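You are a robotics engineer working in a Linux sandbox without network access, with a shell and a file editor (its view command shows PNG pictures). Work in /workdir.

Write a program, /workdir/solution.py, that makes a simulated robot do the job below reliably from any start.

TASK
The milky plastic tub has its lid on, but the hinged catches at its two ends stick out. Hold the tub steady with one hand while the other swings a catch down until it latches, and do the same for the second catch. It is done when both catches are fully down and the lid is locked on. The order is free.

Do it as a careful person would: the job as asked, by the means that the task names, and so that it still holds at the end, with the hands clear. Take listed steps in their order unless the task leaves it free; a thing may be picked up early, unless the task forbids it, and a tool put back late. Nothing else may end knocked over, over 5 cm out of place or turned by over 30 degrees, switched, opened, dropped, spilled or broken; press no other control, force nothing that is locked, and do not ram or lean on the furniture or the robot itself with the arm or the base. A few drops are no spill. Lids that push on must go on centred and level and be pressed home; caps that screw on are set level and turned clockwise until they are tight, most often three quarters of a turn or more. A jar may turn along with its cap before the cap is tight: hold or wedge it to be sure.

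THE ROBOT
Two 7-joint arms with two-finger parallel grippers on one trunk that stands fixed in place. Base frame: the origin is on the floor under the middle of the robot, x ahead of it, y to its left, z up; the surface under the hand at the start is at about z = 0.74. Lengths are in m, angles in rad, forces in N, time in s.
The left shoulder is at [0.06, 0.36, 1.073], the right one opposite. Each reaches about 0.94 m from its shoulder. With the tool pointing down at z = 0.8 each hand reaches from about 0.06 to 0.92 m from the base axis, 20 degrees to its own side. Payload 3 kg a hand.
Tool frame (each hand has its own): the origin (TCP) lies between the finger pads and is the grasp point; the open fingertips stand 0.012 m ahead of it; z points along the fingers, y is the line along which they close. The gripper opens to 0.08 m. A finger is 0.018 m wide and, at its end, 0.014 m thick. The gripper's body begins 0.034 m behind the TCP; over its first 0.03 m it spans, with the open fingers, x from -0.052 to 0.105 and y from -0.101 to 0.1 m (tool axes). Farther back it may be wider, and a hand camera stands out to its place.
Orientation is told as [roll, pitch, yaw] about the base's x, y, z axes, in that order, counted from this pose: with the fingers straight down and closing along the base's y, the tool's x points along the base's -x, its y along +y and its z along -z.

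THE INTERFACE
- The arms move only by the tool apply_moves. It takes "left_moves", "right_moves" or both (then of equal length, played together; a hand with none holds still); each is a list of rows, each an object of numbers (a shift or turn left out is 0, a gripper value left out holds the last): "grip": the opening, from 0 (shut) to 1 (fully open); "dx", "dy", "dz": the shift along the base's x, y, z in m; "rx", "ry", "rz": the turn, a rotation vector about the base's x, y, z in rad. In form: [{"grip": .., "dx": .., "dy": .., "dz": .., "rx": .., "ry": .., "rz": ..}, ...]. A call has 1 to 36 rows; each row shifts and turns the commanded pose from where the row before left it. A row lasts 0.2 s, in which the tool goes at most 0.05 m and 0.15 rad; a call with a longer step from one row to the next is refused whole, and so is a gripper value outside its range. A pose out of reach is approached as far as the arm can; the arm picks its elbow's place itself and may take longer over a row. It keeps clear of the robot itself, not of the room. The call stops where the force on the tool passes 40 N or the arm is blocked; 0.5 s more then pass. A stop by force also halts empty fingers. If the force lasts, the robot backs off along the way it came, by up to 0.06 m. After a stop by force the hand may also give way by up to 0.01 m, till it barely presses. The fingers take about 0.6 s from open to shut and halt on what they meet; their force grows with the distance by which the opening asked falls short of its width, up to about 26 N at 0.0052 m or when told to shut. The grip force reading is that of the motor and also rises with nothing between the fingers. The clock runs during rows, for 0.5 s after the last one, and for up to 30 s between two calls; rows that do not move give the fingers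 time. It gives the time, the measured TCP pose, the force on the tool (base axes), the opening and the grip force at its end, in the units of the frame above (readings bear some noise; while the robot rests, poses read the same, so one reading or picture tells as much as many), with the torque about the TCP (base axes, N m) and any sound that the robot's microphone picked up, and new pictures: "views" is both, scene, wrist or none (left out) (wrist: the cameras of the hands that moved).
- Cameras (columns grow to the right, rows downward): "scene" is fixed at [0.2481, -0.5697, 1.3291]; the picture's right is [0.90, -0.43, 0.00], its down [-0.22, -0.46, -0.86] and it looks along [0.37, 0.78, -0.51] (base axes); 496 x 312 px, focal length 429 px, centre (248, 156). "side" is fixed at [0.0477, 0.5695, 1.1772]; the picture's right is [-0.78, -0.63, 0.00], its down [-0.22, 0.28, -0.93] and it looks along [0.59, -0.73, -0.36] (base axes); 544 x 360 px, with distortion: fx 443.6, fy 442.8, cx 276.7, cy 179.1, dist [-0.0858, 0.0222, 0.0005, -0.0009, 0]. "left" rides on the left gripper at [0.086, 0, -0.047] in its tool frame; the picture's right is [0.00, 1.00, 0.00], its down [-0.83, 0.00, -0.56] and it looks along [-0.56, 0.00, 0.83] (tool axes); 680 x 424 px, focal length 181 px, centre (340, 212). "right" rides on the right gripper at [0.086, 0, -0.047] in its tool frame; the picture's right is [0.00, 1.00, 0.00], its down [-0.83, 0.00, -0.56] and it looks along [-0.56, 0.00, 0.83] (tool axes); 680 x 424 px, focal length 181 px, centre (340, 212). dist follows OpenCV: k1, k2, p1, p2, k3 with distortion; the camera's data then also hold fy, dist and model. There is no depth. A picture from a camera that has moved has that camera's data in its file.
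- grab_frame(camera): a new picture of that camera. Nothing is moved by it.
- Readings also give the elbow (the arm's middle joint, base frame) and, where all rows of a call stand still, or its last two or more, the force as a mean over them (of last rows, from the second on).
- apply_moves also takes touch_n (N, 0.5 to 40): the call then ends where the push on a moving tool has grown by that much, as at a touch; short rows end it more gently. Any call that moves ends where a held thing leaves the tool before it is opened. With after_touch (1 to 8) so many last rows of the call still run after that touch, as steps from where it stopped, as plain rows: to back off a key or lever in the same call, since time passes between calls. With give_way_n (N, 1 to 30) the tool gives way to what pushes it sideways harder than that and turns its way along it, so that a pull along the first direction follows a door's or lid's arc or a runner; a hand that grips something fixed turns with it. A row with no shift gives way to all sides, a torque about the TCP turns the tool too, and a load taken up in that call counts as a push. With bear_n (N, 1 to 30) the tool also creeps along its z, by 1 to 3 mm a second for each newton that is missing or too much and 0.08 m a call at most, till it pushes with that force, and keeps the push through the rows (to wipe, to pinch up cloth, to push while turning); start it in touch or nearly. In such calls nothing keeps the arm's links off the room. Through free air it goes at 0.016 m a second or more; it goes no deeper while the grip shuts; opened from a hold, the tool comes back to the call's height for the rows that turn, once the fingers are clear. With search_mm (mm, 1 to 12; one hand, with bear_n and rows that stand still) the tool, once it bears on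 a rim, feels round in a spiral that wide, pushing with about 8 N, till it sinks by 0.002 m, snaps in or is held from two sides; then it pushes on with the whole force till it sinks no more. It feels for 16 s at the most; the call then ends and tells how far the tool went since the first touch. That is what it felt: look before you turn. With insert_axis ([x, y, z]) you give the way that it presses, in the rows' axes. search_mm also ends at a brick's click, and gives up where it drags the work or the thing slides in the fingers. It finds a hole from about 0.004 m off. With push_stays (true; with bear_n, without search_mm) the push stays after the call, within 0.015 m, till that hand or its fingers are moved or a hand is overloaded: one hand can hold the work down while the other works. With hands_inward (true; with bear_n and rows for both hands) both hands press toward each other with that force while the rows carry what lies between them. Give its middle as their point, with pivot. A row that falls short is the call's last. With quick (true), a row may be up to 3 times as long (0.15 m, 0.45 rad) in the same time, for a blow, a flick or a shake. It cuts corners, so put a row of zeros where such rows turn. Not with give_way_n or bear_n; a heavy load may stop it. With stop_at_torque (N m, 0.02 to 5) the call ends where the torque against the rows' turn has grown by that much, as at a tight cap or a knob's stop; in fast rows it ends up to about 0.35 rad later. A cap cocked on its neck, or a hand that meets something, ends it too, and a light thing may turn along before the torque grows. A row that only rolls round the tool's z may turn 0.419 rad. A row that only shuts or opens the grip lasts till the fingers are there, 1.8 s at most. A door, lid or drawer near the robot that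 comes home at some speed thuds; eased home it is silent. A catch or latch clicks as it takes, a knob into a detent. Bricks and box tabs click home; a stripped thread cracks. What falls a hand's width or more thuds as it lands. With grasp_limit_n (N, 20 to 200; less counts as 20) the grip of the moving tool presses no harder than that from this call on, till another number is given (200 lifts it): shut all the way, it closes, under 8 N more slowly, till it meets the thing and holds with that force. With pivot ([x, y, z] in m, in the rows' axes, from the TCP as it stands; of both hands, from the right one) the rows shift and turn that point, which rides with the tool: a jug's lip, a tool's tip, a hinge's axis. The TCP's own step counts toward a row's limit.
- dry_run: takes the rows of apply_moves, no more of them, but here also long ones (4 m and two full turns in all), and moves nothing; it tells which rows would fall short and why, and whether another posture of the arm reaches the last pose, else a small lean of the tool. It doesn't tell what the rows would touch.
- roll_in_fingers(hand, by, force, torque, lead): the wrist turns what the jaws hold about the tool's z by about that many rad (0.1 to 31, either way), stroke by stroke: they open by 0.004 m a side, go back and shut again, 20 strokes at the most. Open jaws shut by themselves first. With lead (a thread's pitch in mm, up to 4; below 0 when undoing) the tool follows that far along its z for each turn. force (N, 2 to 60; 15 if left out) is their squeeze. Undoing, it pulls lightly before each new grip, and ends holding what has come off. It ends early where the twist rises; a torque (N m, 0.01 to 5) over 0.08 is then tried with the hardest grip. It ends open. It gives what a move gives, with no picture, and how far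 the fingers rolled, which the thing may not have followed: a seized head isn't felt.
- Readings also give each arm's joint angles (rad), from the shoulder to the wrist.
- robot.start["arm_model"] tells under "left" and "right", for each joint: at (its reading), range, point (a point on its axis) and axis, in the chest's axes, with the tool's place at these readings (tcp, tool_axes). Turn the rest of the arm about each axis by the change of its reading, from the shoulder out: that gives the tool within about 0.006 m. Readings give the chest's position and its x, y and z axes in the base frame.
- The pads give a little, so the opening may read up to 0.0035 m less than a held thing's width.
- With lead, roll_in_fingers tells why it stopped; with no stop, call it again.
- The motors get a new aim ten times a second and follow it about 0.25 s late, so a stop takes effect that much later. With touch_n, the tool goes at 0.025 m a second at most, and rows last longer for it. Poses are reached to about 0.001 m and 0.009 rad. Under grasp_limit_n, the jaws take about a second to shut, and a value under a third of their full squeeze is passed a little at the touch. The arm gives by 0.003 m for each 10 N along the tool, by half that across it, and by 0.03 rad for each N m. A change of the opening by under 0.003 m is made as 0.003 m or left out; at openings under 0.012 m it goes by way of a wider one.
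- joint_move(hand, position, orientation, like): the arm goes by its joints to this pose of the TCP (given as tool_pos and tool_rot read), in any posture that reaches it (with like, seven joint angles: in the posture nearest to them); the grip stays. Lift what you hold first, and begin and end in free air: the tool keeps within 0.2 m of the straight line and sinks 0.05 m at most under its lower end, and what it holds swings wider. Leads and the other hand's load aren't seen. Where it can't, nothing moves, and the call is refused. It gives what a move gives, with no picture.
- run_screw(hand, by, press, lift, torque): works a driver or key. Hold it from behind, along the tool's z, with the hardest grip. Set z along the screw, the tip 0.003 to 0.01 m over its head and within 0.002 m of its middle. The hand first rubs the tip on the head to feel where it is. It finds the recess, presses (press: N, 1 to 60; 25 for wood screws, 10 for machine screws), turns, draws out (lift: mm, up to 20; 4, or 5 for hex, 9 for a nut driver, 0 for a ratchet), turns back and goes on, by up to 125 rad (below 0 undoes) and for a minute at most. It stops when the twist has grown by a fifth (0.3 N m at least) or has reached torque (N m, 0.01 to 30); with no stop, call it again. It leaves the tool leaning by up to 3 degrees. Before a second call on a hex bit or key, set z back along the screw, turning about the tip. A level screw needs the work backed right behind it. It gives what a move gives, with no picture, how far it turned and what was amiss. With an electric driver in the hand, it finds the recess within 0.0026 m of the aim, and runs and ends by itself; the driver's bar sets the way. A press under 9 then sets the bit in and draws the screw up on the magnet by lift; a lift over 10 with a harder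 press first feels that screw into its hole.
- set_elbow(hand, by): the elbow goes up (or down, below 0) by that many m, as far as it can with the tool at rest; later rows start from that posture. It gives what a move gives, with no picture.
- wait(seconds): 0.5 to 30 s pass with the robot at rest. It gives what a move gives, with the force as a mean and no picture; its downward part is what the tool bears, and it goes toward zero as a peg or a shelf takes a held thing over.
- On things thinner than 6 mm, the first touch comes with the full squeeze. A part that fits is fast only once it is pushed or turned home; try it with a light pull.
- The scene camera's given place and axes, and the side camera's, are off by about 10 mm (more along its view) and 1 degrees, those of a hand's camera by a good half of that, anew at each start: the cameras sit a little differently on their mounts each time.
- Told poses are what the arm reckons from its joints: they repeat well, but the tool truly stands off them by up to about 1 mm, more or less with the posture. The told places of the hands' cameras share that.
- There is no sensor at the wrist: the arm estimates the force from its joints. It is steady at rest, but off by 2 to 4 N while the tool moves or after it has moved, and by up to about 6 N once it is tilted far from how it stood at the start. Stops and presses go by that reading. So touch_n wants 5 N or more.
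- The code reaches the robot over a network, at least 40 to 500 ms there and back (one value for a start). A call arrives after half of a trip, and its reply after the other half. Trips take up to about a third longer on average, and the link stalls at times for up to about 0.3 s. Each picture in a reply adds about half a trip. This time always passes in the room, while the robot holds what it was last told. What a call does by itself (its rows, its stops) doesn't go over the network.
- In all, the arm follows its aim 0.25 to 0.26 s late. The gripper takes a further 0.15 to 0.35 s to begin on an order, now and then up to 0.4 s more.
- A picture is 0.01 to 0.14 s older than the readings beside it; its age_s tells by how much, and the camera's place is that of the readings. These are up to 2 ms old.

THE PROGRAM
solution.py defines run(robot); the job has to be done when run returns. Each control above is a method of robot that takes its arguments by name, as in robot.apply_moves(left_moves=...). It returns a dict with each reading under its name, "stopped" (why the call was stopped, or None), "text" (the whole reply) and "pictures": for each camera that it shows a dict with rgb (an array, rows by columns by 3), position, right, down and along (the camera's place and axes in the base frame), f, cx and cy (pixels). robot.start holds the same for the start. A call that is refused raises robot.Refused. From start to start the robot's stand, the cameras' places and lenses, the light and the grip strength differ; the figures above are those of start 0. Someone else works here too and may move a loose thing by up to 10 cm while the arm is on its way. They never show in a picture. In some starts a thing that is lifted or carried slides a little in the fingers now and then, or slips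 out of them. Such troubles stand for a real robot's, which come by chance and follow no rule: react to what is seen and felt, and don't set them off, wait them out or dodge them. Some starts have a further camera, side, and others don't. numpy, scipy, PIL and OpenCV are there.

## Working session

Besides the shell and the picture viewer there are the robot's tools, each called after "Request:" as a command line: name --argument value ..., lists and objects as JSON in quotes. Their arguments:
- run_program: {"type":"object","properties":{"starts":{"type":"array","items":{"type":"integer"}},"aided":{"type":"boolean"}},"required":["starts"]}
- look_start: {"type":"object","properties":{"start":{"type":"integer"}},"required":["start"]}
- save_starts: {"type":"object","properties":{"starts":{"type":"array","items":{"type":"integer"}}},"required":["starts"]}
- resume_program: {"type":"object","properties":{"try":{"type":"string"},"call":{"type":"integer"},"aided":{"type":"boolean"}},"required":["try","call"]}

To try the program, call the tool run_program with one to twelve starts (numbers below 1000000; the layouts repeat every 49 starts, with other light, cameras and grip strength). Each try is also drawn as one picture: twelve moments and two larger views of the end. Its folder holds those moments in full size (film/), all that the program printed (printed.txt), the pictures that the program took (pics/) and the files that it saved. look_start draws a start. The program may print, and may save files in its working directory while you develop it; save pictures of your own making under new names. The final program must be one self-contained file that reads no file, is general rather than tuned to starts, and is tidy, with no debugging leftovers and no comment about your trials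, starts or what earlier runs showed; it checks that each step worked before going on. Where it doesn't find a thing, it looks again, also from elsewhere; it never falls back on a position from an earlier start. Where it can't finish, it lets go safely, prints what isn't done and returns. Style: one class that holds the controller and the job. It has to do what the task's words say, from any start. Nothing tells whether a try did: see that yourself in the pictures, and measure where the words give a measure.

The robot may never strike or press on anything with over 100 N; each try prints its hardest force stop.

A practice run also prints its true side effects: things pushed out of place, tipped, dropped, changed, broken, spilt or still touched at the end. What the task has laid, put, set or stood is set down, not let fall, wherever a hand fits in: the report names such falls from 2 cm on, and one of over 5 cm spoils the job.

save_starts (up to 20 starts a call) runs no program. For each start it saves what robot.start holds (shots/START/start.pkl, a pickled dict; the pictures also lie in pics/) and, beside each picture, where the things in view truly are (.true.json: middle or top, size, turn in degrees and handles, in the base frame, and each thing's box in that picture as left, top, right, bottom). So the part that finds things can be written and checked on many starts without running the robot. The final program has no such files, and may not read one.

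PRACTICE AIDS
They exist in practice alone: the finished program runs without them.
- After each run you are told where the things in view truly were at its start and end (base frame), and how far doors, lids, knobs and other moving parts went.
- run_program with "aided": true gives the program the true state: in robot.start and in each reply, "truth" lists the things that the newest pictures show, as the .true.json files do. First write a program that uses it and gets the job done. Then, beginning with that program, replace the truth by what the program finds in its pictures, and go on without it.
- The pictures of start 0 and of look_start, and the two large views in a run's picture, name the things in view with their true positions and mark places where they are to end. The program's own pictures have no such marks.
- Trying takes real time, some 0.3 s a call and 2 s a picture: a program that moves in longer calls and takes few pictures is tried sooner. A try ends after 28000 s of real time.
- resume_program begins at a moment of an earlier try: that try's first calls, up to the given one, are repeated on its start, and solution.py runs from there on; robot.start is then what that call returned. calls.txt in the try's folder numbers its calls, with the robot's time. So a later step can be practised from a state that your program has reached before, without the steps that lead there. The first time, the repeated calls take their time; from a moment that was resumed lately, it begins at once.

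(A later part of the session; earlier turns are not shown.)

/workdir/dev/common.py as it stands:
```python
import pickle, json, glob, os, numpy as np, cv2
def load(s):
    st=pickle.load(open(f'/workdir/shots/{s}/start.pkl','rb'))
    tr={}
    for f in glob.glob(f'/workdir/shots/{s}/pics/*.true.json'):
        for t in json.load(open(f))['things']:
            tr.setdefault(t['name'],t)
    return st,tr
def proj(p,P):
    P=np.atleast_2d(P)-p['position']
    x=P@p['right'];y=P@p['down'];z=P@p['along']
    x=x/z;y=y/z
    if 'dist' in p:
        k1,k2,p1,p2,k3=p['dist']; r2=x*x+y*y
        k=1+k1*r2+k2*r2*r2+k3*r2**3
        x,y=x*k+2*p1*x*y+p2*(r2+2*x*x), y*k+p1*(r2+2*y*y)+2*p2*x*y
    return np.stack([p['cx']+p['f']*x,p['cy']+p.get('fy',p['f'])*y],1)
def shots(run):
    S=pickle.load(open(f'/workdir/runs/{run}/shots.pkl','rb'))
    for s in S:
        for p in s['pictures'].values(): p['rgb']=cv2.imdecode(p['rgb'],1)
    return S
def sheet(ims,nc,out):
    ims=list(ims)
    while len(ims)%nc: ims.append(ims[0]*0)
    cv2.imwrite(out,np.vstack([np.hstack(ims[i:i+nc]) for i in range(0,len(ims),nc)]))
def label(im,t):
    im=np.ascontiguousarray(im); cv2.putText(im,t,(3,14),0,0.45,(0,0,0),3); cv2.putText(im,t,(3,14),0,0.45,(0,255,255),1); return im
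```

Request:
run_program --starts '[1301,2417,3528,4639,5740,6851,70962,81073,92184,103295,514306,925417]'

```text
start 1301: the program ran to its end; ended at 62 s after 32 calls; force stops 0; side effects: none; picture: runs/011_start1301/film.png
truly, at the start (base frame, m): milky spares tub middle [0.53, -0.05, 0.755], turned -90.0 degrees; right catch of the spares tub middle [0.529, -0.121, 0.775], turned to 90.0 degrees (shut 0.0, open 90.0); left catch of the spares tub middle [0.529, 0.021, 0.775], turned to 90.0 degrees (shut 0.0, open 90.0); locomotive floor plate middle [0.564, -0.37, 0.75], turned -88.0 degrees; locomotive body shell middle [0.611, -0.39, 0.761], turned -89.0 degrees; motor worm middle [0.492, -0.27, 0.755], turned to 0.0 degrees (shut 0.0, open 360.0); bogie side frame middle [0.514, -0.316, 0.747], turned -91.0 degrees; bogie side frame middle [0.495, -0.313, 0.747], turned 87.0 degrees; open-frame motor middle [0.493, -0.252, 0.755], turned -109.0 degrees; bogie side frame middle [0.479, -0.32, 0.747], turned -91.0 degrees; bogie side frame middle [0.54, -0.383, 0.747], turned -97.0 degrees; grey work pad top [0.548, -0.363, 0.744], turned -90.0 degrees; coupler middle [0.521, -0.268, 0.746], turned -48.0 degrees; gear frame middle [0.463, -0.36, 0.749], turned -88.0 degrees; bogie side frame middle [0.514, -0.388, 0.747], turned -77.0 degrees; bogie side frame middle [0.496, -0.381, 0.747], turned -68.0 degrees
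truly, at the end (base frame, m): milky spares tub middle [0.531, -0.05, 0.755], turned -90.0 degrees; right catch of the spares tub middle [0.53, -0.116, 0.763], turned to -0.0 degrees (shut 0.0, open 90.0); left catch of the spares tub middle [0.53, 0.017, 0.763], turned to -0.0 degrees (shut 0.0, open 90.0); spares tub lid middle [0.531, -0.05, 0.771], turned -90.0 degrees; bench scale tare button middle [0.454, 0.215, 0.759], slid to -0.0 (shut 0.0, open 0.002); bench scale middle [0.54, 0.27, 0.749], turned -90.0 degrees; motor lead middle [0.522, -0.215, 0.745]; motor lead middle [0.509, -0.239, 0.762]; motor lead middle [0.478, -0.23, 0.756]; motor lead middle [0.486, -0.227, 0.749]; wheelset middle [0.586, -0.237, 0.752], turned -71.0 degrees; open-frame motor middle [0.493, -0.252, 0.755], turned -109.0 degrees; brass cover plate middle [0.615, 0.05, 0.742], turned -90.0 degrees; coupler middle [0.531, -0.258, 0.746], turned -43.0 degrees; wheel on axle middle [0.608, -0.24, 0.749], turned -115.0 degrees; pinion shaft middle [0.62, -0.237, 0.748], turned -89.0 degrees
truly, parts that move: right catch of the spares tub turns from 0 (shut) to 90 (open) degrees: 90 at the start, -0 to 90 on the way, -0 at the end; left catch of the spares tub turns from 0 (shut) to 90 (open) degrees: 90 at the start, -0 to 90 on the way, -0 at the end; motor worm turns from 0 (shut) to 360 (open) degrees: 0 at the start, 0 to 0 on the way, 0 at the end; bench scale tare button slides from 0 (shut) to 2 (open) mm: -0 at the start, -0 to -0 on the way, -0 at the end; tool drawer slides from 0 (shut) to 320 (open) mm: 85 at the start, 85 to 85 on the way, 85 at the end
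The left catch reaches 17 mm beyond the lid.
The right catch reaches 16 mm beyond the lid.
The left catch was swung down and clicked.
The left catch reaches 2 mm beyond the lid.
The right catch reaches 16 mm beyond the lid.
The right catch was swung down and clicked.
The left catch reaches 2 mm beyond the lid.
The right catch reaches 2 mm beyond the lid.
Done: both catches are down and the lid is locked on.

start 2417: the program ran to its end; ended at 67 s after 33 calls; force stops 0; side effects: none; picture: runs/011_start2417/film.png
truly, at the start (base frame, m): milky spares tub middle [0.48, 0.0, 0.755], turned -90.0 degrees; right catch of the spares tub middle [0.479, -0.071, 0.775], turned to 90.0 degrees (shut 0.0, open 90.0); left catch of the spares tub middle [0.479, 0.071, 0.775], turned to 90.0 degrees (shut 0.0, open 90.0); pulse key of the magnet charger middle [0.688, 0.28, 0.774], slid to -0.0 (shut 0.0, open 0.002); magnet charger middle [0.75, 0.32, 0.778], turned -90.0 degrees; glue bottle cap middle [0.84, 0.2, 0.82], turned -90.0 degrees; toothbrush middle [0.64, 0.1, 0.748], turned -95.0 degrees; lid middle [0.81, 0.1, 0.813], turned -90.0 degrees; bench scale middle [0.49, 0.32, 0.749], turned -90.0 degrees; glue bottle middle [0.84, 0.2, 0.783], turned -90.0 degrees; geared axle middle [0.584, -0.206, 0.748], turned -5.0 degrees; brass cover plate middle [0.565, 0.1, 0.742], turned -90.0 degrees; wheel on axle middle [0.558, -0.19, 0.749], turned -115.0 degrees; pinion shaft middle [0.57, -0.187, 0.748], turned -89.0 degrees; plain wheel middle [0.565, -0.219, 0.748], turned -42.0 degrees; plain wheel middle [0.584, -0.229, 0.746], turned -70.0 degrees
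truly, at the end (base frame, m): milky spares tub middle [0.481, 0.0, 0.755], turned -90.0 degrees; right catch of the spares tub middle [0.48, -0.066, 0.763], turned to -0.0 degrees (shut 0.0, open 90.0); left catch of the spares tub middle [0.48, 0.066, 0.763], turned to -0.0 degrees (shut 0.0, open 90.0); spares tub lid middle [0.481, 0.0, 0.771], turned -90.0 degrees; bench scale tare button middle [0.404, 0.265, 0.759], slid to -0.0 (shut 0.0, open 0.002); motor lead middle [0.472, -0.165, 0.745]; motor lead middle [0.459, -0.189, 0.762]; bench scale middle [0.49, 0.32, 0.749], turned -90.0 degrees; motor lead middle [0.428, -0.18, 0.756]; motor lead middle [0.436, -0.177, 0.749]; wheelset middle [0.536, -0.187, 0.752], turned -71.0 degrees; open-frame motor middle [0.443, -0.202, 0.755], turned -109.0 degrees; brass cover plate middle [0.565, 0.1, 0.742], turned -90.0 degrees; coupler middle [0.481, -0.208, 0.746], turned -43.0 degrees; wheel on axle middle [0.558, -0.19, 0.749], turned -115.0 degrees; pinion shaft middle [0.57, -0.187, 0.748], turned -89.0 degrees
truly, parts that move: right catch of the spares tub turns from 0 (shut) to 90 (open) degrees: 90 at the start, -0 to 90 on the way, -0 at the end; left catch of the spares tub turns from 0 (shut) to 90 (open) degrees: 90 at the start, -0 to 90 on the way, -0 at the end; pulse key of the magnet charger slides from 0 (shut) to 2 (open) mm: -0 at the start, -0 to -0 on the way, -0 at the end; motor worm turns from 0 (shut) to 360 (open) degrees: 0 at the start, 0 to 0 on the way, 0 at the end; bench scale tare button slides from 0 (shut) to 2 (open) mm: -0 at the start, -0 to -0 on the way, -0 at the end; tool drawer slides from 0 (shut) to 320 (open) mm: 85 at the start, 85 to 85 on the way, 85 at the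 end
The left catch reaches 16 mm beyond the lid.
The right catch reaches 16 mm beyond the lid.
The left catch was swung down and clicked.
The left catch reaches 2 mm beyond the lid.
The right catch reaches 16 mm beyond the lid.
The right catch was swung down and clicked.
The left catch reaches 3 mm beyond the lid.
The right catch reaches 2 mm beyond the lid.
Done: both catches are down and the lid is locked on.

start 3528: the program ran to its end; ended at 61 s after 32 calls; force stops 0; side effects: none; picture: runs/011_start3528/film.png
truly, at the start (base frame, m): milky spares tub middle [0.53, 0.05, 0.755], turned -90.0 degrees; right catch of the spares tub middle [0.529, -0.021, 0.775], turned to 90.0 degrees (shut 0.0, open 90.0); left catch of the spares tub middle [0.529, 0.121, 0.775], turned to 90.0 degrees (shut 0.0, open 90.0); open-frame motor middle [0.493, -0.152, 0.755], turned -109.0 degrees; motor lead middle [0.478, -0.131, 0.756]; open-frame motor middle [0.442, -0.148, 0.755], turned -89.0 degrees; coupler middle [0.521, -0.168, 0.746], turned -48.0 degrees; coupler middle [0.531, -0.159, 0.746], turned -43.0 degrees; bogie side frame middle [0.495, -0.213, 0.747], turned 87.0 degrees; bogie side frame middle [0.514, -0.216, 0.747], turned -91.0 degrees; bogie side frame middle [0.479, -0.22, 0.747], turned -91.0 degrees; bench scale tare button middle [0.454, 0.315, 0.759], slid to -0.0 (shut 0.0, open 0.002); dull pantograph middle [0.441, -0.195, 0.745], turned -82.0 degrees; motor lead middle [0.522, -0.116, 0.745]; wheelset middle [0.586, -0.137, 0.752], turned -71.0 degrees; gear frame middle [0.463, -0.26, 0.749], turned -88.0 degrees
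truly, at the end (base frame, m): milky spares tub middle [0.53, 0.05, 0.755], turned -90.0 degrees; right catch of the spares tub middle [0.53, -0.017, 0.763], turned to -0.0 degrees (shut 0.0, open 90.0); left catch of the spares tub middle [0.53, 0.116, 0.763], turned to -0.0 degrees (shut 0.0, open 90.0); spares tub lid middle [0.53, 0.05, 0.771], turned -90.0 degrees; bench scale tare button middle [0.454, 0.315, 0.759], slid to -0.0 (shut 0.0, open 0.002); bench scale middle [0.54, 0.37, 0.749], turned -90.0 degrees; motor lead middle [0.522, -0.116, 0.745]; motor lead middle [0.509, -0.139, 0.762]; motor lead middle [0.478, -0.131, 0.756]; motor lead middle [0.486, -0.127, 0.749]; wheelset middle [0.586, -0.137, 0.752], turned -71.0 degrees; open-frame motor middle [0.493, -0.152, 0.755], turned -109.0 degrees; brass cover plate middle [0.615, 0.15, 0.742], turned -90.0 degrees; coupler middle [0.531, -0.159, 0.746], turned -43.0 degrees; wheel on axle middle [0.608, -0.141, 0.749], turned -115.0 degrees; pinion shaft middle [0.62, -0.138, 0.748], turned -89.0 degrees
truly, parts that move: right catch of the spares tub turns from 0 (shut) to 90 (open) degrees: 90 at the start, -0 to 90 on the way, -0 at the end; left catch of the spares tub turns from 0 (shut) to 90 (open) degrees: 90 at the start, -0 to 90 on the way, -0 at the end; bench scale tare button slides from 0 (shut) to 2 (open) mm: -0 at the start, -0 to -0 on the way, -0 at the end; motor worm turns from 0 (shut) to 360 (open) degrees: 0 at the start, 0 to 0 on the way, 0 at the end; tool drawer slides from 0 (shut) to 320 (open) mm: 85 at the start, 85 to 85 on the way, 85 at the end
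The left catch reaches 17 mm beyond the lid.
The right catch reaches 17 mm beyond the lid.
The left catch was swung down and clicked.
The left catch reaches 2 mm beyond the lid.
The right catch reaches 17 mm beyond the lid.
The right catch was swung down and clicked.
The left catch reaches 2 mm beyond the lid.
The right catch reaches 2 mm beyond the lid.
Done: both catches are down and the lid is locked on.

start 4639: the program ran to its end; ended at 59 s after 32 calls; force stops 0; side effects: none; picture: runs/011_start4639/film.png
truly, at the start (base frame, m): milky spares tub middle [0.53, -0.05, 0.755], turned -90.0 degrees; right catch of the spares tub middle [0.529, -0.121, 0.775], turned to 90.0 degrees (shut 0.0, open 90.0); left catch of the spares tub middle [0.529, 0.021, 0.775], turned to 90.0 degrees (shut 0.0, open 90.0); locomotive body shell middle [0.611, -0.39, 0.761], turned -89.0 degrees; plain wheel middle [0.615, -0.269, 0.748], turned -42.0 degrees; wheel on axle middle [0.608, -0.241, 0.749], turned -115.0 degrees; insulated wheel middle [0.606, -0.283, 0.746], turned -38.0 degrees; geared axle middle [0.634, -0.256, 0.748], turned -5.0 degrees; plain wheel middle [0.634, -0.279, 0.746], turned -70.0 degrees; wheelset middle [0.586, -0.237, 0.752], turned -71.0 degrees; insulated wheel middle [0.595, -0.265, 0.746], turned -80.0 degrees; insulated wheel middle [0.617, -0.256, 0.746], turned -31.0 degrees; pinion shaft middle [0.62, -0.238, 0.748], turned -89.0 degrees; insulated wheel middle [0.599, -0.251, 0.746], turned -65.0 degrees; insulated wheel middle [0.581, -0.257, 0.746], turned -75.0 degrees; locomotive floor plate middle [0.564, -0.37, 0.75], turned -88.0 degrees
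truly, at the end (base frame, m): milky spares tub middle [0.531, -0.05, 0.755], turned -90.0 degrees; right catch of the spares tub middle [0.53, -0.116, 0.763], turned to -0.0 degrees (shut 0.0, open 90.0); left catch of the spares tub middle [0.53, 0.016, 0.763], turned to -0.0 degrees (shut 0.0, open 90.0); spares tub lid middle [0.531, -0.05, 0.771], turned -90.0 degrees; bench scale tare button middle [0.454, 0.215, 0.759], slid to -0.0 (shut 0.0, open 0.002); bench scale middle [0.54, 0.27, 0.749], turned -90.0 degrees; motor lead middle [0.522, -0.216, 0.745]; motor lead middle [0.509, -0.239, 0.762]; motor lead middle [0.478, -0.231, 0.756]; motor lead middle [0.486, -0.227, 0.749]; wheelset middle [0.586, -0.237, 0.752], turned -71.0 degrees; open-frame motor middle [0.493, -0.252, 0.755], turned -109.0 degrees; brass cover plate middle [0.615, 0.05, 0.742], turned -90.0 degrees; coupler middle [0.531, -0.259, 0.746], turned -43.0 degrees; wheel on axle middle [0.608, -0.241, 0.749], turned -115.0 degrees; pinion shaft middle [0.62, -0.238, 0.748], turned -89.0 degrees
truly, parts that move: right catch of the spares tub turns from 0 (shut) to 90 (open) degrees: 90 at the start, -0 to 90 on the way, -0 at the end; left catch of the spares tub turns from 0 (shut) to 90 (open) degrees: 90 at the start, -0 to 90 on the way, -0 at the end; motor worm turns from 0 (shut) to 360 (open) degrees: 0 at the start, 0 to 0 on the way, 0 at the end; bench scale tare button slides from 0 (shut) to 2 (open) mm: -0 at the start, -0 to -0 on the way, -0 at the end; tool drawer slides from 0 (shut) to 320 (open) mm: 85 at the start, 85 to 85 on the way, 85 at the end
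The left catch reaches 16 mm beyond the lid.
The right catch reaches 16 mm beyond the lid.
The left catch was swung down and clicked.
The left catch reaches 2 mm beyond the lid.
The right catch reaches 16 mm beyond the lid.
The right catch was swung down and clicked.
The left catch reaches 2 mm beyond the lid.
The right catch reaches 3 mm beyond the lid.
Done: both catches are down and the lid is locked on.

start 5740: the program ran to its end; ended at 66 s after 32 calls; force stops 0; side effects: none; picture: runs/011_start5740/film.png
truly, at the start (base frame, m): milky spares tub middle [0.48, -0.05, 0.755], turned -90.0 degrees; right catch of the spares tub middle [0.479, -0.121, 0.775], turned to 90.0 degrees (shut 0.0, open 90.0); left catch of the spares tub middle [0.479, 0.021, 0.775], turned to 90.0 degrees (shut 0.0, open 90.0); open-frame motor middle [0.443, -0.252, 0.755], turned -109.0 degrees; motor lead middle [0.428, -0.231, 0.756]; motor worm middle [0.442, -0.27, 0.755], turned to 0.0 degrees (shut 0.0, open 360.0); motor lead middle [0.436, -0.227, 0.749]; motor lead middle [0.472, -0.216, 0.745]; coupler middle [0.481, -0.259, 0.746], turned -43.0 degrees; wheelset middle [0.536, -0.237, 0.752], turned -71.0 degrees; coupler middle [0.471, -0.268, 0.746], turned -48.0 degrees; open-frame motor middle [0.392, -0.248, 0.755], turned -89.0 degrees; insulated wheel middle [0.531, -0.257, 0.746], turned -75.0 degrees; motor worm middle [0.388, -0.269, 0.755], turned to -0.0 degrees (shut 0.0, open 360.0); wheel on axle middle [0.558, -0.241, 0.749], turned -115.0 degrees; insulated wheel middle [0.549, -0.251, 0.746], turned -65.0 degrees
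truly, at the end (base frame, m): milky spares tub middle [0.481, -0.051, 0.755], turned -90.0 degrees; right catch of the spares tub middle [0.481, -0.117, 0.763], turned to -0.0 degrees (shut 0.0, open 90.0); left catch of the spares tub middle [0.481, 0.015, 0.763], turned to -0.0 degrees (shut 0.0, open 90.0); spares tub lid middle [0.481, -0.051, 0.771], turned -90.0 degrees; bench scale tare button middle [0.404, 0.215, 0.759], slid to -0.0 (shut 0.0, open 0.002); bench scale middle [0.49, 0.27, 0.749], turned -90.0 degrees; motor lead middle [0.472, -0.216, 0.745]; motor lead middle [0.459, -0.239, 0.762]; motor lead middle [0.428, -0.231, 0.756]; motor lead middle [0.436, -0.227, 0.749]; wheelset middle [0.536, -0.237, 0.752], turned -71.0 degrees; brass cover plate middle [0.565, 0.05, 0.742], turned -90.0 degrees; open-frame motor middle [0.443, -0.252, 0.755], turned -109.0 degrees; coupler middle [0.481, -0.259, 0.746], turned -43.0 degrees; wheel on axle middle [0.558, -0.241, 0.749], turned -115.0 degrees; pinion shaft middle [0.57, -0.238, 0.748], turned -89.0 degrees
truly, parts that move: right catch of the spares tub turns from 0 (shut) to 90 (open) degrees: 90 at the start, -0 to 90 on the way, -0 at the end; left catch of the spares tub turns from 0 (shut) to 90 (open) degrees: 90 at the start, -0 to 90 on the way, -0 at the end; motor worm turns from 0 (shut) to 360 (open) degrees: 0 at the start, 0 to 0 on the way, 0 at the end; motor worm turns from 0 (shut) to 360 (open) degrees: -0 at the start, -0 to -0 on the way, -0 at the end; motor worm turns from 0 (shut) to 360 (open) degrees: 0 at the start, 0 to 0 on the way, 0 at the end; bench scale tare button slides from 0 (shut) to 2 (open) mm: -0 at the start, -0 to -0 on the way, -0 at the end;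 tool drawer slides from 0 (shut) to 320 (open) mm: 85 at the start, 85 to 85 on the way, 85 at the end
The left catch reaches 16 mm beyond the lid.
The right catch reaches 17 mm beyond the lid.
The left catch was swung down and clicked.
The left catch reaches 2 mm beyond the lid.
The right catch reaches 17 mm beyond the lid.
The right catch was swung down and clicked.
The left catch reaches 3 mm beyond the lid.
The right catch reaches 2 mm beyond the lid.
Done: both catches are down and the lid is locked on.

start 6851: the program ran to its end; ended at 59 s after 32 calls; force stops 0; side effects: none; picture: runs/011_start6851/film.png
truly, at the start (base frame, m): milky spares tub middle [0.53, 0.0, 0.755], turned -90.0 degrees; right catch of the spares tub middle [0.529, -0.071, 0.775], turned to 90.0 degrees (shut 0.0, open 90.0); left catch of the spares tub middle [0.529, 0.071, 0.775], turned to 90.0 degrees (shut 0.0, open 90.0); open-frame motor middle [0.493, -0.202, 0.755], turned -109.0 degrees; motor lead middle [0.478, -0.18, 0.756]; bogie side frame middle [0.514, -0.266, 0.747], turned -91.0 degrees; bogie side frame middle [0.495, -0.263, 0.747], turned 87.0 degrees; coupler middle [0.521, -0.218, 0.746], turned -48.0 degrees; motor worm middle [0.438, -0.219, 0.755], turned to -0.0 degrees (shut 0.0, open 360.0); coupler middle [0.531, -0.208, 0.746], turned -43.0 degrees; bogie side frame middle [0.479, -0.27, 0.747], turned -91.0 degrees; open-frame motor middle [0.442, -0.198, 0.755], turned -89.0 degrees; pantograph shoe middle [0.441, -0.245, 0.749], slid to -0.0 (shut 0.0, open 0.021); gear frame middle [0.463, -0.31, 0.749], turned -88.0 degrees; locomotive floor plate middle [0.564, -0.32, 0.75], turned -88.0 degrees; wheelset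 middle [0.586, -0.187, 0.752], turned -71.0 degrees
truly, at the end (base frame, m): milky spares tub middle [0.531, 0.0, 0.755], turned -90.0 degrees; right catch of the spares tub middle [0.53, -0.066, 0.763], turned to -0.0 degrees (shut 0.0, open 90.0); left catch of the spares tub middle [0.53, 0.066, 0.763], turned to -0.0 degrees (shut 0.0, open 90.0); spares tub lid middle [0.531, 0.0, 0.771], turned -90.0 degrees; bench scale tare button middle [0.454, 0.265, 0.759], slid to -0.0 (shut 0.0, open 0.002); bench scale middle [0.54, 0.32, 0.749], turned -90.0 degrees; motor lead middle [0.522, -0.165, 0.745]; motor lead middle [0.509, -0.189, 0.762]; motor lead middle [0.478, -0.18, 0.756]; motor lead middle [0.486, -0.177, 0.749]; wheelset middle [0.586, -0.187, 0.752], turned -71.0 degrees; open-frame motor middle [0.493, -0.202, 0.755], turned -109.0 degrees; brass cover plate middle [0.615, 0.1, 0.742], turned -90.0 degrees; coupler middle [0.531, -0.208, 0.746], turned -43.0 degrees; wheel on axle middle [0.608, -0.19, 0.749], turned -115.0 degrees; pinion shaft middle [0.62, -0.187, 0.748], turned -89.0 degrees
truly, parts that move: right catch of the spares tub turns from 0 (shut) to 90 (open) degrees: 90 at the start, -0 to 90 on the way, -0 at the end; left catch of the spares tub turns from 0 (shut) to 90 (open) degrees: 90 at the start, -0 to 90 on the way, -0 at the end; motor worm turns from 0 (shut) to 360 (open) degrees: -0 at the start, -0 to -0 on the way, 0 at the end; pantograph shoe slides from 0 (shut) to 21 (open) mm: -0 at the start, -0 to -0 on the way, -0 at the end; bench scale tare button slides from 0 (shut) to 2 (open) mm: -0 at the start, -0 to -0 on the way, -0 at the end; tool drawer slides from 0 (shut) to 320 (open) mm: 85 at the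 start, 85 to 85 on the way, 85 at the end
The left catch reaches 17 mm beyond the lid.
The right catch reaches 16 mm beyond the lid.
The left catch was swung down and clicked.
The left catch reaches 2 mm beyond the lid.
The right catch reaches 16 mm beyond the lid.
The right catch was swung down and clicked.
The left catch reaches 2 mm beyond the lid.
The right catch reaches 2 mm beyond the lid.
Done: both catches are down and the lid is locked on.

start 70962: the program ran to its end; ended at 65 s after 32 calls; force stops 0; side effects: none; picture: runs/011_start70962/film.png
truly, at the start (base frame, m): milky spares tub middle [0.48, 0.0, 0.755], turned -90.0 degrees; right catch of the spares tub middle [0.479, -0.071, 0.775], turned to 90.0 degrees (shut 0.0, open 90.0); left catch of the spares tub middle [0.479, 0.071, 0.775], turned to 90.0 degrees (shut 0.0, open 90.0); plain wheel middle [0.565, -0.219, 0.748], turned -42.0 degrees; wheelset middle [0.536, -0.187, 0.752], turned -71.0 degrees; wheel on axle middle [0.558, -0.191, 0.749], turned -115.0 degrees; insulated wheel middle [0.556, -0.233, 0.746], turned -38.0 degrees; locomotive body shell middle [0.561, -0.34, 0.761], turned -89.0 degrees; insulated wheel middle [0.545, -0.215, 0.746], turned -80.0 degrees; plain wheel middle [0.561, -0.219, 0.746], turned -90.0 degrees; insulated wheel middle [0.531, -0.207, 0.746], turned -75.0 degrees; insulated wheel middle [0.549, -0.201, 0.746], turned -65.0 degrees; insulated wheel middle [0.567, -0.206, 0.746], turned -31.0 degrees; geared axle middle [0.584, -0.206, 0.748], turned -5.0 degrees; plain wheel middle [0.584, -0.229, 0.746], turned -70.0 degrees; pinion shaft middle [0.57, -0.188, 0.748], turned -89.0 degrees
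truly, at the end (base frame, m): milky spares tub middle [0.481, 0.0, 0.755], turned -90.0 degrees; right catch of the spares tub middle [0.48, -0.066, 0.763], turned to -0.0 degrees (shut 0.0, open 90.0); left catch of the spares tub middle [0.48, 0.066, 0.763], turned to -0.0 degrees (shut 0.0, open 90.0); spares tub lid middle [0.481, 0.0, 0.771], turned -90.0 degrees; bench scale tare button middle [0.404, 0.265, 0.759], slid to -0.0 (shut 0.0, open 0.002); motor lead middle [0.472, -0.166, 0.745]; bench scale middle [0.49, 0.32, 0.749], turned -90.0 degrees; motor lead middle [0.459, -0.189, 0.762]; motor lead middle [0.428, -0.181, 0.756]; motor lead middle [0.436, -0.177, 0.749]; wheelset middle [0.536, -0.187, 0.752], turned -71.0 degrees; open-frame motor middle [0.443, -0.202, 0.755], turned -109.0 degrees; brass cover plate middle [0.565, 0.1, 0.742], turned -90.0 degrees; coupler middle [0.481, -0.209, 0.746], turned -43.0 degrees; wheel on axle middle [0.558, -0.191, 0.749], turned -115.0 degrees; pinion shaft middle [0.57, -0.188, 0.748], turned -89.0 degrees
truly, parts that move: right catch of the spares tub turns from 0 (shut) to 90 (open) degrees: 90 at the start, -0 to 90 on the way, -0 at the end; left catch of the spares tub turns from 0 (shut) to 90 (open) degrees: 90 at the start, -0 to 90 on the way, -0 at the end; motor worm turns from 0 (shut) to 360 (open) degrees: 0 at the start, 0 to 0 on the way, 0 at the end; bench scale tare button slides from 0 (shut) to 2 (open) mm: -0 at the start, -0 to -0 on the way, -0 at the end; tool drawer slides from 0 (shut) to 320 (open) mm: 85 at the start, 85 to 85 on the way, 85 at the end
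The left catch reaches 17 mm beyond the lid.
The right catch reaches 16 mm beyond the lid.
The left catch was swung down and clicked.
The left catch reaches 2 mm beyond the lid.
The right catch reaches 16 mm beyond the lid.
The right catch was swung down and clicked.
The left catch reaches 2 mm beyond the lid.
The right catch reaches 2 mm beyond the lid.
Done: both catches are down and the lid is locked on.

start 81073: the program ran to its end; ended at 63 s after 32 calls; force stops 0; side effects: none; picture: runs/011_start81073/film.png
truly, at the start (base frame, m): milky spares tub middle [0.53, -0.05, 0.755], turned -90.0 degrees; right catch of the spares tub middle [0.529, -0.121, 0.775], turned to 90.0 degrees (shut 0.0, open 90.0); left catch of the spares tub middle [0.529, 0.021, 0.775], turned to 90.0 degrees (shut 0.0, open 90.0); wheel on axle middle [0.608, -0.24, 0.749], turned -115.0 degrees; wheelset middle [0.586, -0.237, 0.752], turned -71.0 degrees; plain wheel middle [0.615, -0.269, 0.748], turned -42.0 degrees; geared axle middle [0.634, -0.256, 0.748], turned -5.0 degrees; insulated wheel middle [0.599, -0.251, 0.746], turned -65.0 degrees; insulated wheel middle [0.617, -0.256, 0.746], turned -31.0 degrees; insulated wheel middle [0.595, -0.265, 0.746], turned -80.0 degrees; plain wheel middle [0.611, -0.269, 0.746], turned -90.0 degrees; insulated wheel middle [0.581, -0.257, 0.746], turned -75.0 degrees; insulated wheel middle [0.606, -0.283, 0.746], turned -38.0 degrees; plain wheel middle [0.634, -0.279, 0.746], turned -70.0 degrees; coupler middle [0.531, -0.258, 0.746], turned -43.0 degrees; open-frame motor middle [0.493, -0.252, 0.755], turned -109.0 degrees
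truly, at the end (base frame, m): milky spares tub middle [0.531, -0.05, 0.755], turned -90.0 degrees; right catch of the spares tub middle [0.53, -0.116, 0.763], turned to -0.0 degrees (shut 0.0, open 90.0); left catch of the spares tub middle [0.53, 0.016, 0.763], turned to -0.0 degrees (shut 0.0, open 90.0); spares tub lid middle [0.531, -0.05, 0.771], turned -90.0 degrees; bench scale tare button middle [0.454, 0.215, 0.759], slid to -0.0 (shut 0.0, open 0.002); bench scale middle [0.54, 0.27, 0.749], turned -90.0 degrees; motor lead middle [0.522, -0.215, 0.745]; motor lead middle [0.509, -0.239, 0.762]; motor lead middle [0.478, -0.23, 0.756]; motor lead middle [0.486, -0.227, 0.749]; wheelset middle [0.586, -0.237, 0.752], turned -71.0 degrees; open-frame motor middle [0.493, -0.252, 0.755], turned -109.0 degrees; brass cover plate middle [0.615, 0.05, 0.742], turned -90.0 degrees; coupler middle [0.531, -0.258, 0.746], turned -43.0 degrees; wheel on axle middle [0.608, -0.24, 0.749], turned -115.0 degrees; pinion shaft middle [0.62, -0.237, 0.748], turned -89.0 degrees
truly, parts that move: right catch of the spares tub turns from 0 (shut) to 90 (open) degrees: 90 at the start, -0 to 90 on the way, -0 at the end; left catch of the spares tub turns from 0 (shut) to 90 (open) degrees: 90 at the start, -0 to 90 on the way, -0 at the end; motor worm turns from 0 (shut) to 360 (open) degrees: 0 at the start, 0 to 0 on the way, 0 at the end; bench scale tare button slides from 0 (shut) to 2 (open) mm: -0 at the start, -0 to -0 on the way, -0 at the end; tool drawer slides from 0 (shut) to 320 (open) mm: 85 at the start, 85 to 85 on the way, 85 at the end
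The left catch reaches 17 mm beyond the lid.
The right catch reaches 16 mm beyond the lid.
The left catch was swung down and clicked.
The left catch reaches 2 mm beyond the lid.
The right catch reaches 16 mm beyond the lid.
The right catch was swung down and clicked.
The left catch reaches 2 mm beyond the lid.
The right catch reaches 2 mm beyond the lid.
Done: both catches are down and the lid is locked on.

start 92184: the program ran to its end; ended at 74 s after 32 calls; force stops 0; side effects: none; picture: runs/011_start92184/film.png
truly, at the start (base frame, m): milky spares tub middle [0.53, -0.05, 0.755], turned -90.0 degrees; right catch of the spares tub middle [0.529, -0.121, 0.775], turned to 90.0 degrees (shut 0.0, open 90.0); left catch of the spares tub middle [0.529, 0.021, 0.775], turned to 90.0 degrees (shut 0.0, open 90.0); bench scale middle [0.54, 0.27, 0.749], turned -90.0 degrees; pulse key of the magnet charger middle [0.738, 0.23, 0.774], slid to -0.0 (shut 0.0, open 0.002); bogie side frame middle [0.514, -0.316, 0.747], turned -91.0 degrees; locomotive floor plate middle [0.564, -0.37, 0.75], turned -88.0 degrees; bogie side frame middle [0.495, -0.313, 0.747], turned 87.0 degrees; open-frame motor middle [0.493, -0.252, 0.755], turned -109.0 degrees; bogie side frame middle [0.479, -0.32, 0.747], turned -91.0 degrees; gear frame middle [0.463, -0.36, 0.749], turned -88.0 degrees; locomotive body shell middle [0.611, -0.39, 0.761], turned -89.0 degrees; bogie side frame middle [0.496, -0.381, 0.747], turned -68.0 degrees; drive axle middle [0.462, -0.379, 0.749], turned to 1.3 degrees (shut 0.0, open 360.0); bogie side frame middle [0.514, -0.388, 0.747], turned -77.0 degrees; bogie side frame middle [0.54, -0.383, 0.747], turned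 -97.0 degrees
truly, at the end (base frame, m): milky spares tub middle [0.531, -0.05, 0.755], turned -90.0 degrees; right catch of the spares tub middle [0.53, -0.116, 0.763], turned to -0.0 degrees (shut 0.0, open 90.0); left catch of the spares tub middle [0.53, 0.016, 0.763], turned to -0.0 degrees (shut 0.0, open 90.0); spares tub lid middle [0.531, -0.05, 0.771], turned -90.0 degrees; bench scale tare button middle [0.454, 0.215, 0.759], slid to -0.0 (shut 0.0, open 0.002); bench scale middle [0.54, 0.27, 0.749], turned -90.0 degrees; motor lead middle [0.522, -0.215, 0.745]; motor lead middle [0.509, -0.239, 0.762]; motor lead middle [0.478, -0.23, 0.756]; motor lead middle [0.486, -0.227, 0.749]; wheelset middle [0.586, -0.237, 0.752], turned -71.0 degrees; brass cover plate middle [0.615, 0.05, 0.742], turned -90.0 degrees; open-frame motor middle [0.493, -0.252, 0.755], turned -109.0 degrees; coupler middle [0.531, -0.258, 0.746], turned -43.0 degrees; wheel on axle middle [0.608, -0.24, 0.749], turned -115.0 degrees; pinion shaft middle [0.62, -0.237, 0.748], turned -89.0 degrees
truly, parts that move: right catch of the spares tub turns from 0 (shut) to 90 (open) degrees: 90 at the start, -0 to 90 on the way, -0 at the end; left catch of the spares tub turns from 0 (shut) to 90 (open) degrees: 90 at the start, -0 to 90 on the way, -0 at the end; pulse key of the magnet charger slides from 0 (shut) to 2 (open) mm: -0 at the start, -0 to -0 on the way, -0 at the end; drive axle turns from 0 (shut) to 360 (open) degrees: 1.3 at the start, 1.3 to 1.3 on the way, 1.3 at the end; motor worm turns from 0 (shut) to 360 (open) degrees: 0 at the start, 0 to 0 on the way, 0 at the end; bench scale tare button slides from 0 (shut) to 2 (open) mm: -0 at the start, -0 to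 -0 on the way, -0 at the end; tool drawer slides from 0 (shut) to 320 (open) mm: 85 at the start, 85 to 85 on the way, 85 at the end
The left catch reaches 16 mm beyond the lid.
The right catch reaches 16 mm beyond the lid.
The left catch was swung down and clicked.
The left catch reaches 2 mm beyond the lid.
The right catch reaches 16 mm beyond the lid.
The right catch was swung down and clicked.
The left catch reaches 3 mm beyond the lid.
The right catch reaches 2 mm beyond the lid.
Done: both catches are down and the lid is locked on.

start 103295: the program ran to its end; ended at 68 s after 32 calls; force stops 0; side effects: none; picture: runs/011_start103295/film.png
truly, at the start (base frame, m): milky spares tub middle [0.53, -0.05, 0.755], turned -90.0 degrees; right catch of the spares tub middle [0.529, -0.121, 0.775], turned to 90.0 degrees (shut 0.0, open 90.0); left catch of the spares tub middle [0.529, 0.021, 0.775], turned to 90.0 degrees (shut 0.0, open 90.0); locomotive floor plate middle [0.564, -0.37, 0.75], turned -88.0 degrees; bogie side frame middle [0.514, -0.316, 0.747], turned -91.0 degrees; bogie side frame middle [0.495, -0.313, 0.747], turned 87.0 degrees; gear frame middle [0.463, -0.36, 0.749], turned -88.0 degrees; bogie side frame middle [0.479, -0.32, 0.747], turned -91.0 degrees; locomotive body shell middle [0.611, -0.39, 0.761], turned -89.0 degrees; open-frame motor middle [0.493, -0.252, 0.755], turned -109.0 degrees; bogie side frame middle [0.496, -0.381, 0.747], turned -68.0 degrees; bogie side frame middle [0.514, -0.388, 0.747], turned -77.0 degrees; bogie side frame middle [0.54, -0.383, 0.747], turned -97.0 degrees; drive axle middle [0.462, -0.379, 0.749], turned to 1.3 degrees (shut 0.0, open 360.0); grey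 work pad top [0.548, -0.363, 0.744], turned -90.0 degrees; coupler middle [0.521, -0.268, 0.746], turned -48.0 degrees
truly, at the end (base frame, m): milky spares tub middle [0.53, -0.05, 0.755], turned -90.0 degrees; right catch of the spares tub middle [0.53, -0.116, 0.763], turned to -0.0 degrees (shut 0.0, open 90.0); left catch of the spares tub middle [0.53, 0.016, 0.763], turned to -0.0 degrees (shut 0.0, open 90.0); spares tub lid middle [0.53, -0.05, 0.771], turned -90.0 degrees; bench scale tare button middle [0.454, 0.215, 0.759], slid to -0.0 (shut 0.0, open 0.002); motor lead middle [0.522, -0.215, 0.745]; bench scale middle [0.54, 0.27, 0.749], turned -90.0 degrees; motor lead middle [0.509, -0.239, 0.762]; motor lead middle [0.478, -0.23, 0.756]; motor lead middle [0.486, -0.227, 0.749]; wheelset middle [0.586, -0.237, 0.752], turned -71.0 degrees; open-frame motor middle [0.493, -0.252, 0.755], turned -109.0 degrees; brass cover plate middle [0.615, 0.05, 0.742], turned -90.0 degrees; coupler middle [0.531, -0.258, 0.746], turned -43.0 degrees; wheel on axle middle [0.608, -0.24, 0.749], turned -115.0 degrees; pinion shaft middle [0.62, -0.237, 0.748], turned -89.0 degrees
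truly, parts that move: right catch of the spares tub turns from 0 (shut) to 90 (open) degrees: 90 at the start, -0 to 90 on the way, -0 at the end; left catch of the spares tub turns from 0 (shut) to 90 (open) degrees: 90 at the start, -0 to 90 on the way, -0 at the end; drive axle turns from 0 (shut) to 360 (open) degrees: 1.3 at the start, 1.3 to 1.3 on the way, 1.3 at the end; motor worm turns from 0 (shut) to 360 (open) degrees: 0 at the start, 0 to 0 on the way, 0 at the end; bench scale tare button slides from 0 (shut) to 2 (open) mm: -0 at the start, -0 to -0 on the way, -0 at the end; tool drawer slides from 0 (shut) to 320 (open) mm: 85 at the start, 85 to 85 on the way, 85 at the end
The left catch reaches 16 mm beyond the lid.
The right catch reaches 16 mm beyond the lid.
The left catch was swung down and clicked.
The left catch reaches 3 mm beyond the lid.
The right catch reaches 16 mm beyond the lid.
The right catch was swung down and clicked.
The left catch reaches 3 mm beyond the lid.
The right catch reaches 2 mm beyond the lid.
Done: both catches are down and the lid is locked on.

start 514306: the program ran to its end; ended at 67 s after 32 calls; force stops 0; side effects: none; picture: runs/011_start514306/film.png
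truly, at the start (base frame, m): milky spares tub middle [0.58, 0.05, 0.755], turned -90.0 degrees; right catch of the spares tub middle [0.579, -0.021, 0.775], turned to 90.0 degrees (shut 0.0, open 90.0); left catch of the spares tub middle [0.579, 0.121, 0.775], turned to 90.0 degrees (shut 0.0, open 90.0); bench scale tare button middle [0.504, 0.315, 0.759], slid to -0.0 (shut 0.0, open 0.002); wheelset middle [0.636, -0.137, 0.752], turned -71.0 degrees; wheel on axle middle [0.658, -0.141, 0.749], turned -115.0 degrees; plain wheel middle [0.665, -0.169, 0.748], turned -42.0 degrees; bench scale middle [0.59, 0.37, 0.749], turned -90.0 degrees; insulated wheel middle [0.645, -0.165, 0.746], turned -80.0 degrees; insulated wheel middle [0.656, -0.183, 0.746], turned -38.0 degrees; insulated wheel middle [0.631, -0.157, 0.746], turned -75.0 degrees; locomotive body shell middle [0.661, -0.29, 0.761], turned -89.0 degrees; insulated wheel middle [0.649, -0.151, 0.746], turned -65.0 degrees; geared axle middle [0.684, -0.156, 0.748], turned -5.0 degrees; insulated wheel middle [0.667, -0.156, 0.746], turned -31.0 degrees; plain wheel middle [0.684, -0.179, 0.746], turned -70.0 degrees
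truly, at the end (base frame, m): milky spares tub middle [0.581, 0.05, 0.755], turned -90.0 degrees; right catch of the spares tub middle [0.58, -0.016, 0.763], turned to -0.0 degrees (shut 0.0, open 90.0); left catch of the spares tub middle [0.58, 0.116, 0.763], turned to -0.0 degrees (shut 0.0, open 90.0); spares tub lid middle [0.581, 0.05, 0.771], turned -90.0 degrees; bench scale tare button middle [0.504, 0.315, 0.759], slid to -0.0 (shut 0.0, open 0.002); bench scale middle [0.59, 0.37, 0.749], turned -90.0 degrees; motor lead middle [0.572, -0.116, 0.745]; motor lead middle [0.559, -0.139, 0.762]; motor lead middle [0.528, -0.131, 0.756]; motor lead middle [0.536, -0.127, 0.749]; wheelset middle [0.636, -0.137, 0.752], turned -71.0 degrees; open-frame motor middle [0.543, -0.152, 0.755], turned -109.0 degrees; brass cover plate middle [0.665, 0.15, 0.742], turned -90.0 degrees; wheel on axle middle [0.658, -0.141, 0.749], turned -115.0 degrees; pinion shaft middle [0.67, -0.138, 0.748], turned -89.0 degrees; insulated wheel middle [0.631, -0.157, 0.746], turned -75.0 degrees
truly, parts that move: right catch of the spares tub turns from 0 (shut) to 90 (open) degrees: 90 at the start, -0 to 90 on the way, -0 at the end; left catch of the spares tub turns from 0 (shut) to 90 (open) degrees: 90 at the start, -0 to 90 on the way, -0 at the end; bench scale tare button slides from 0 (shut) to 2 (open) mm: -0 at the start, -0 to -0 on the way, -0 at the end; motor worm turns from 0 (shut) to 360 (open) degrees: 0 at the start, 0 to 0 on the way, 0 at the end; tool drawer slides from 0 (shut) to 320 (open) mm: 85 at the start, 85 to 85 on the way, 85 at the end
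The left catch reaches 16 mm beyond the lid.
The right catch reaches 16 mm beyond the lid.
The left catch was swung down and clicked.
The left catch reaches 2 mm beyond the lid.
The right catch reaches 16 mm beyond the lid.
The right catch was swung down and clicked.
The left catch reaches 3 mm beyond the lid.
The right catch reaches 2 mm beyond the lid.
Done: both catches are down and the lid is locked on.

start 925417: the program ran to its end; ended at 77 s after 32 calls; force stops 0; side effects: none; picture: runs/011_start925417/film.png
truly, at the start (base frame, m): milky spares tub middle [0.53, -0.05, 0.755], turned -90.0 degrees; right catch of the spares tub middle [0.529, -0.121, 0.775], turned to 90.0 degrees (shut 0.0, open 90.0); left catch of the spares tub middle [0.529, 0.021, 0.775], turned to 90.0 degrees (shut 0.0, open 90.0); locomotive floor plate middle [0.564, -0.37, 0.75], turned -88.0 degrees; locomotive body shell middle [0.611, -0.39, 0.761], turned -89.0 degrees; bogie side frame middle [0.514, -0.316, 0.747], turned -91.0 degrees; bogie side frame middle [0.495, -0.313, 0.747], turned 87.0 degrees; gear frame middle [0.463, -0.36, 0.749], turned -88.0 degrees; bogie side frame middle [0.479, -0.32, 0.747], turned -91.0 degrees; bogie side frame middle [0.54, -0.383, 0.747], turned -97.0 degrees; open-frame motor middle [0.493, -0.252, 0.755], turned -109.0 degrees; bogie side frame middle [0.496, -0.381, 0.747], turned -68.0 degrees; bogie side frame middle [0.514, -0.388, 0.747], turned -77.0 degrees; bench scale tare button middle [0.454, 0.215, 0.759], slid to -0.0 (shut 0.0, open 0.002); grey work pad top [0.548, -0.363, 0.744], turned -90.0 degrees; drive axle middle [0.461, -0.379, 0.749], turned to 1.3 degrees (shut 0.0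, open 360.0)
truly, at the end (base frame, m): milky spares tub middle [0.53, -0.05, 0.755], turned -90.0 degrees; right catch of the spares tub middle [0.53, -0.117, 0.763], turned to -0.0 degrees (shut 0.0, open 90.0); left catch of the spares tub middle [0.53, 0.016, 0.763], turned to -0.0 degrees (shut 0.0, open 90.0); spares tub lid middle [0.53, -0.05, 0.771], turned -90.0 degrees; bench scale tare button middle [0.454, 0.215, 0.759], slid to -0.0 (shut 0.0, open 0.002); bench scale middle [0.54, 0.27, 0.749], turned -90.0 degrees; motor lead middle [0.522, -0.216, 0.745]; motor lead middle [0.509, -0.239, 0.762]; motor lead middle [0.478, -0.231, 0.756]; motor lead middle [0.486, -0.227, 0.749]; wheelset middle [0.586, -0.237, 0.752], turned -71.0 degrees; brass cover plate middle [0.615, 0.05, 0.742], turned -90.0 degrees; open-frame motor middle [0.493, -0.252, 0.755], turned -109.0 degrees; coupler middle [0.531, -0.259, 0.746], turned -43.0 degrees; wheel on axle middle [0.608, -0.241, 0.749], turned -115.0 degrees; pinion shaft middle [0.62, -0.238, 0.748], turned -89.0 degrees
truly, parts that move: right catch of the spares tub turns from 0 (shut) to 90 (open) degrees: 90 at the start, -0 to 90 on the way, -0 at the end; left catch of the spares tub turns from 0 (shut) to 90 (open) degrees: 90 at the start, -0 to 90 on the way, -0 at the end; bench scale tare button slides from 0 (shut) to 2 (open) mm: -0 at the start, -0 to -0 on the way, -0 at the end; drive axle turns from 0 (shut) to 360 (open) degrees: 1.3 at the start, 1.3 to 1.3 on the way, 1.3 at the end; motor worm turns from 0 (shut) to 360 (open) degrees: 0 at the start, 0 to 0 on the way, 0 at the end; tool drawer slides from 0 (shut) to 320 (open) mm: 85 at the start, 85 to 85 on the way, 85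 at the end
The left catch reaches 17 mm beyond the lid.
The right catch reaches 16 mm beyond the lid.
The left catch was swung down and clicked.
The left catch reaches 2 mm beyond the lid.
The right catch reaches 16 mm beyond the lid.
The right catch was swung down and clicked.
The left catch reaches 2 mm beyond the lid.
The right catch reaches 3 mm beyond the lid.
Done: both catches are down and the lid is locked on.
```

```bash
cd /workdir && md5sum solution.py runs/011_*/solution.py | awk '{print $1}' | sort | uniq -c; grep -l Setback runs/01[01]_*/printed.txt; python3 - <<'E'
import glob,cv2,sys,numpy as np
sys.path.insert(0,'dev')
from common import sheet,label
ims=[]
for d in sorted(glob.glob('runs/011_*')):
    f=sorted(glob.glob(d+'/pics/*_right.png'))[-1]
    g=sorted(glob.glob(d+'/pics/*_left.png'))[-2]
    ims.append(label(np.hstack([cv2.imread(x)[90:330,240:440] for x in (g,f)]),d[9:]+' left | right'))
sheet(ims,3,'v/ends.png')
E
```

```text
     13 b4146981c568d2ca6495c7b4d09a0587
```

View /workdir/v/ends.png

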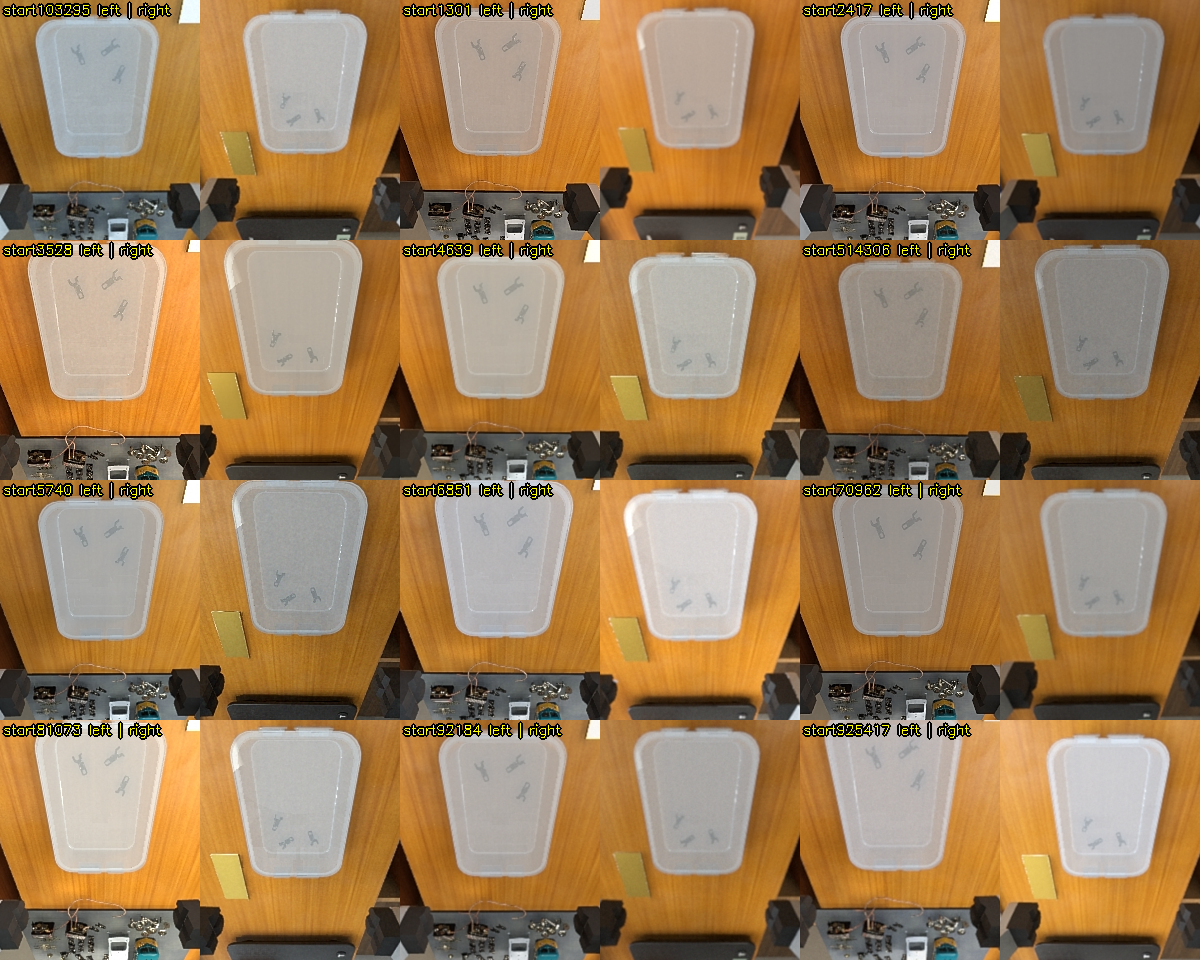

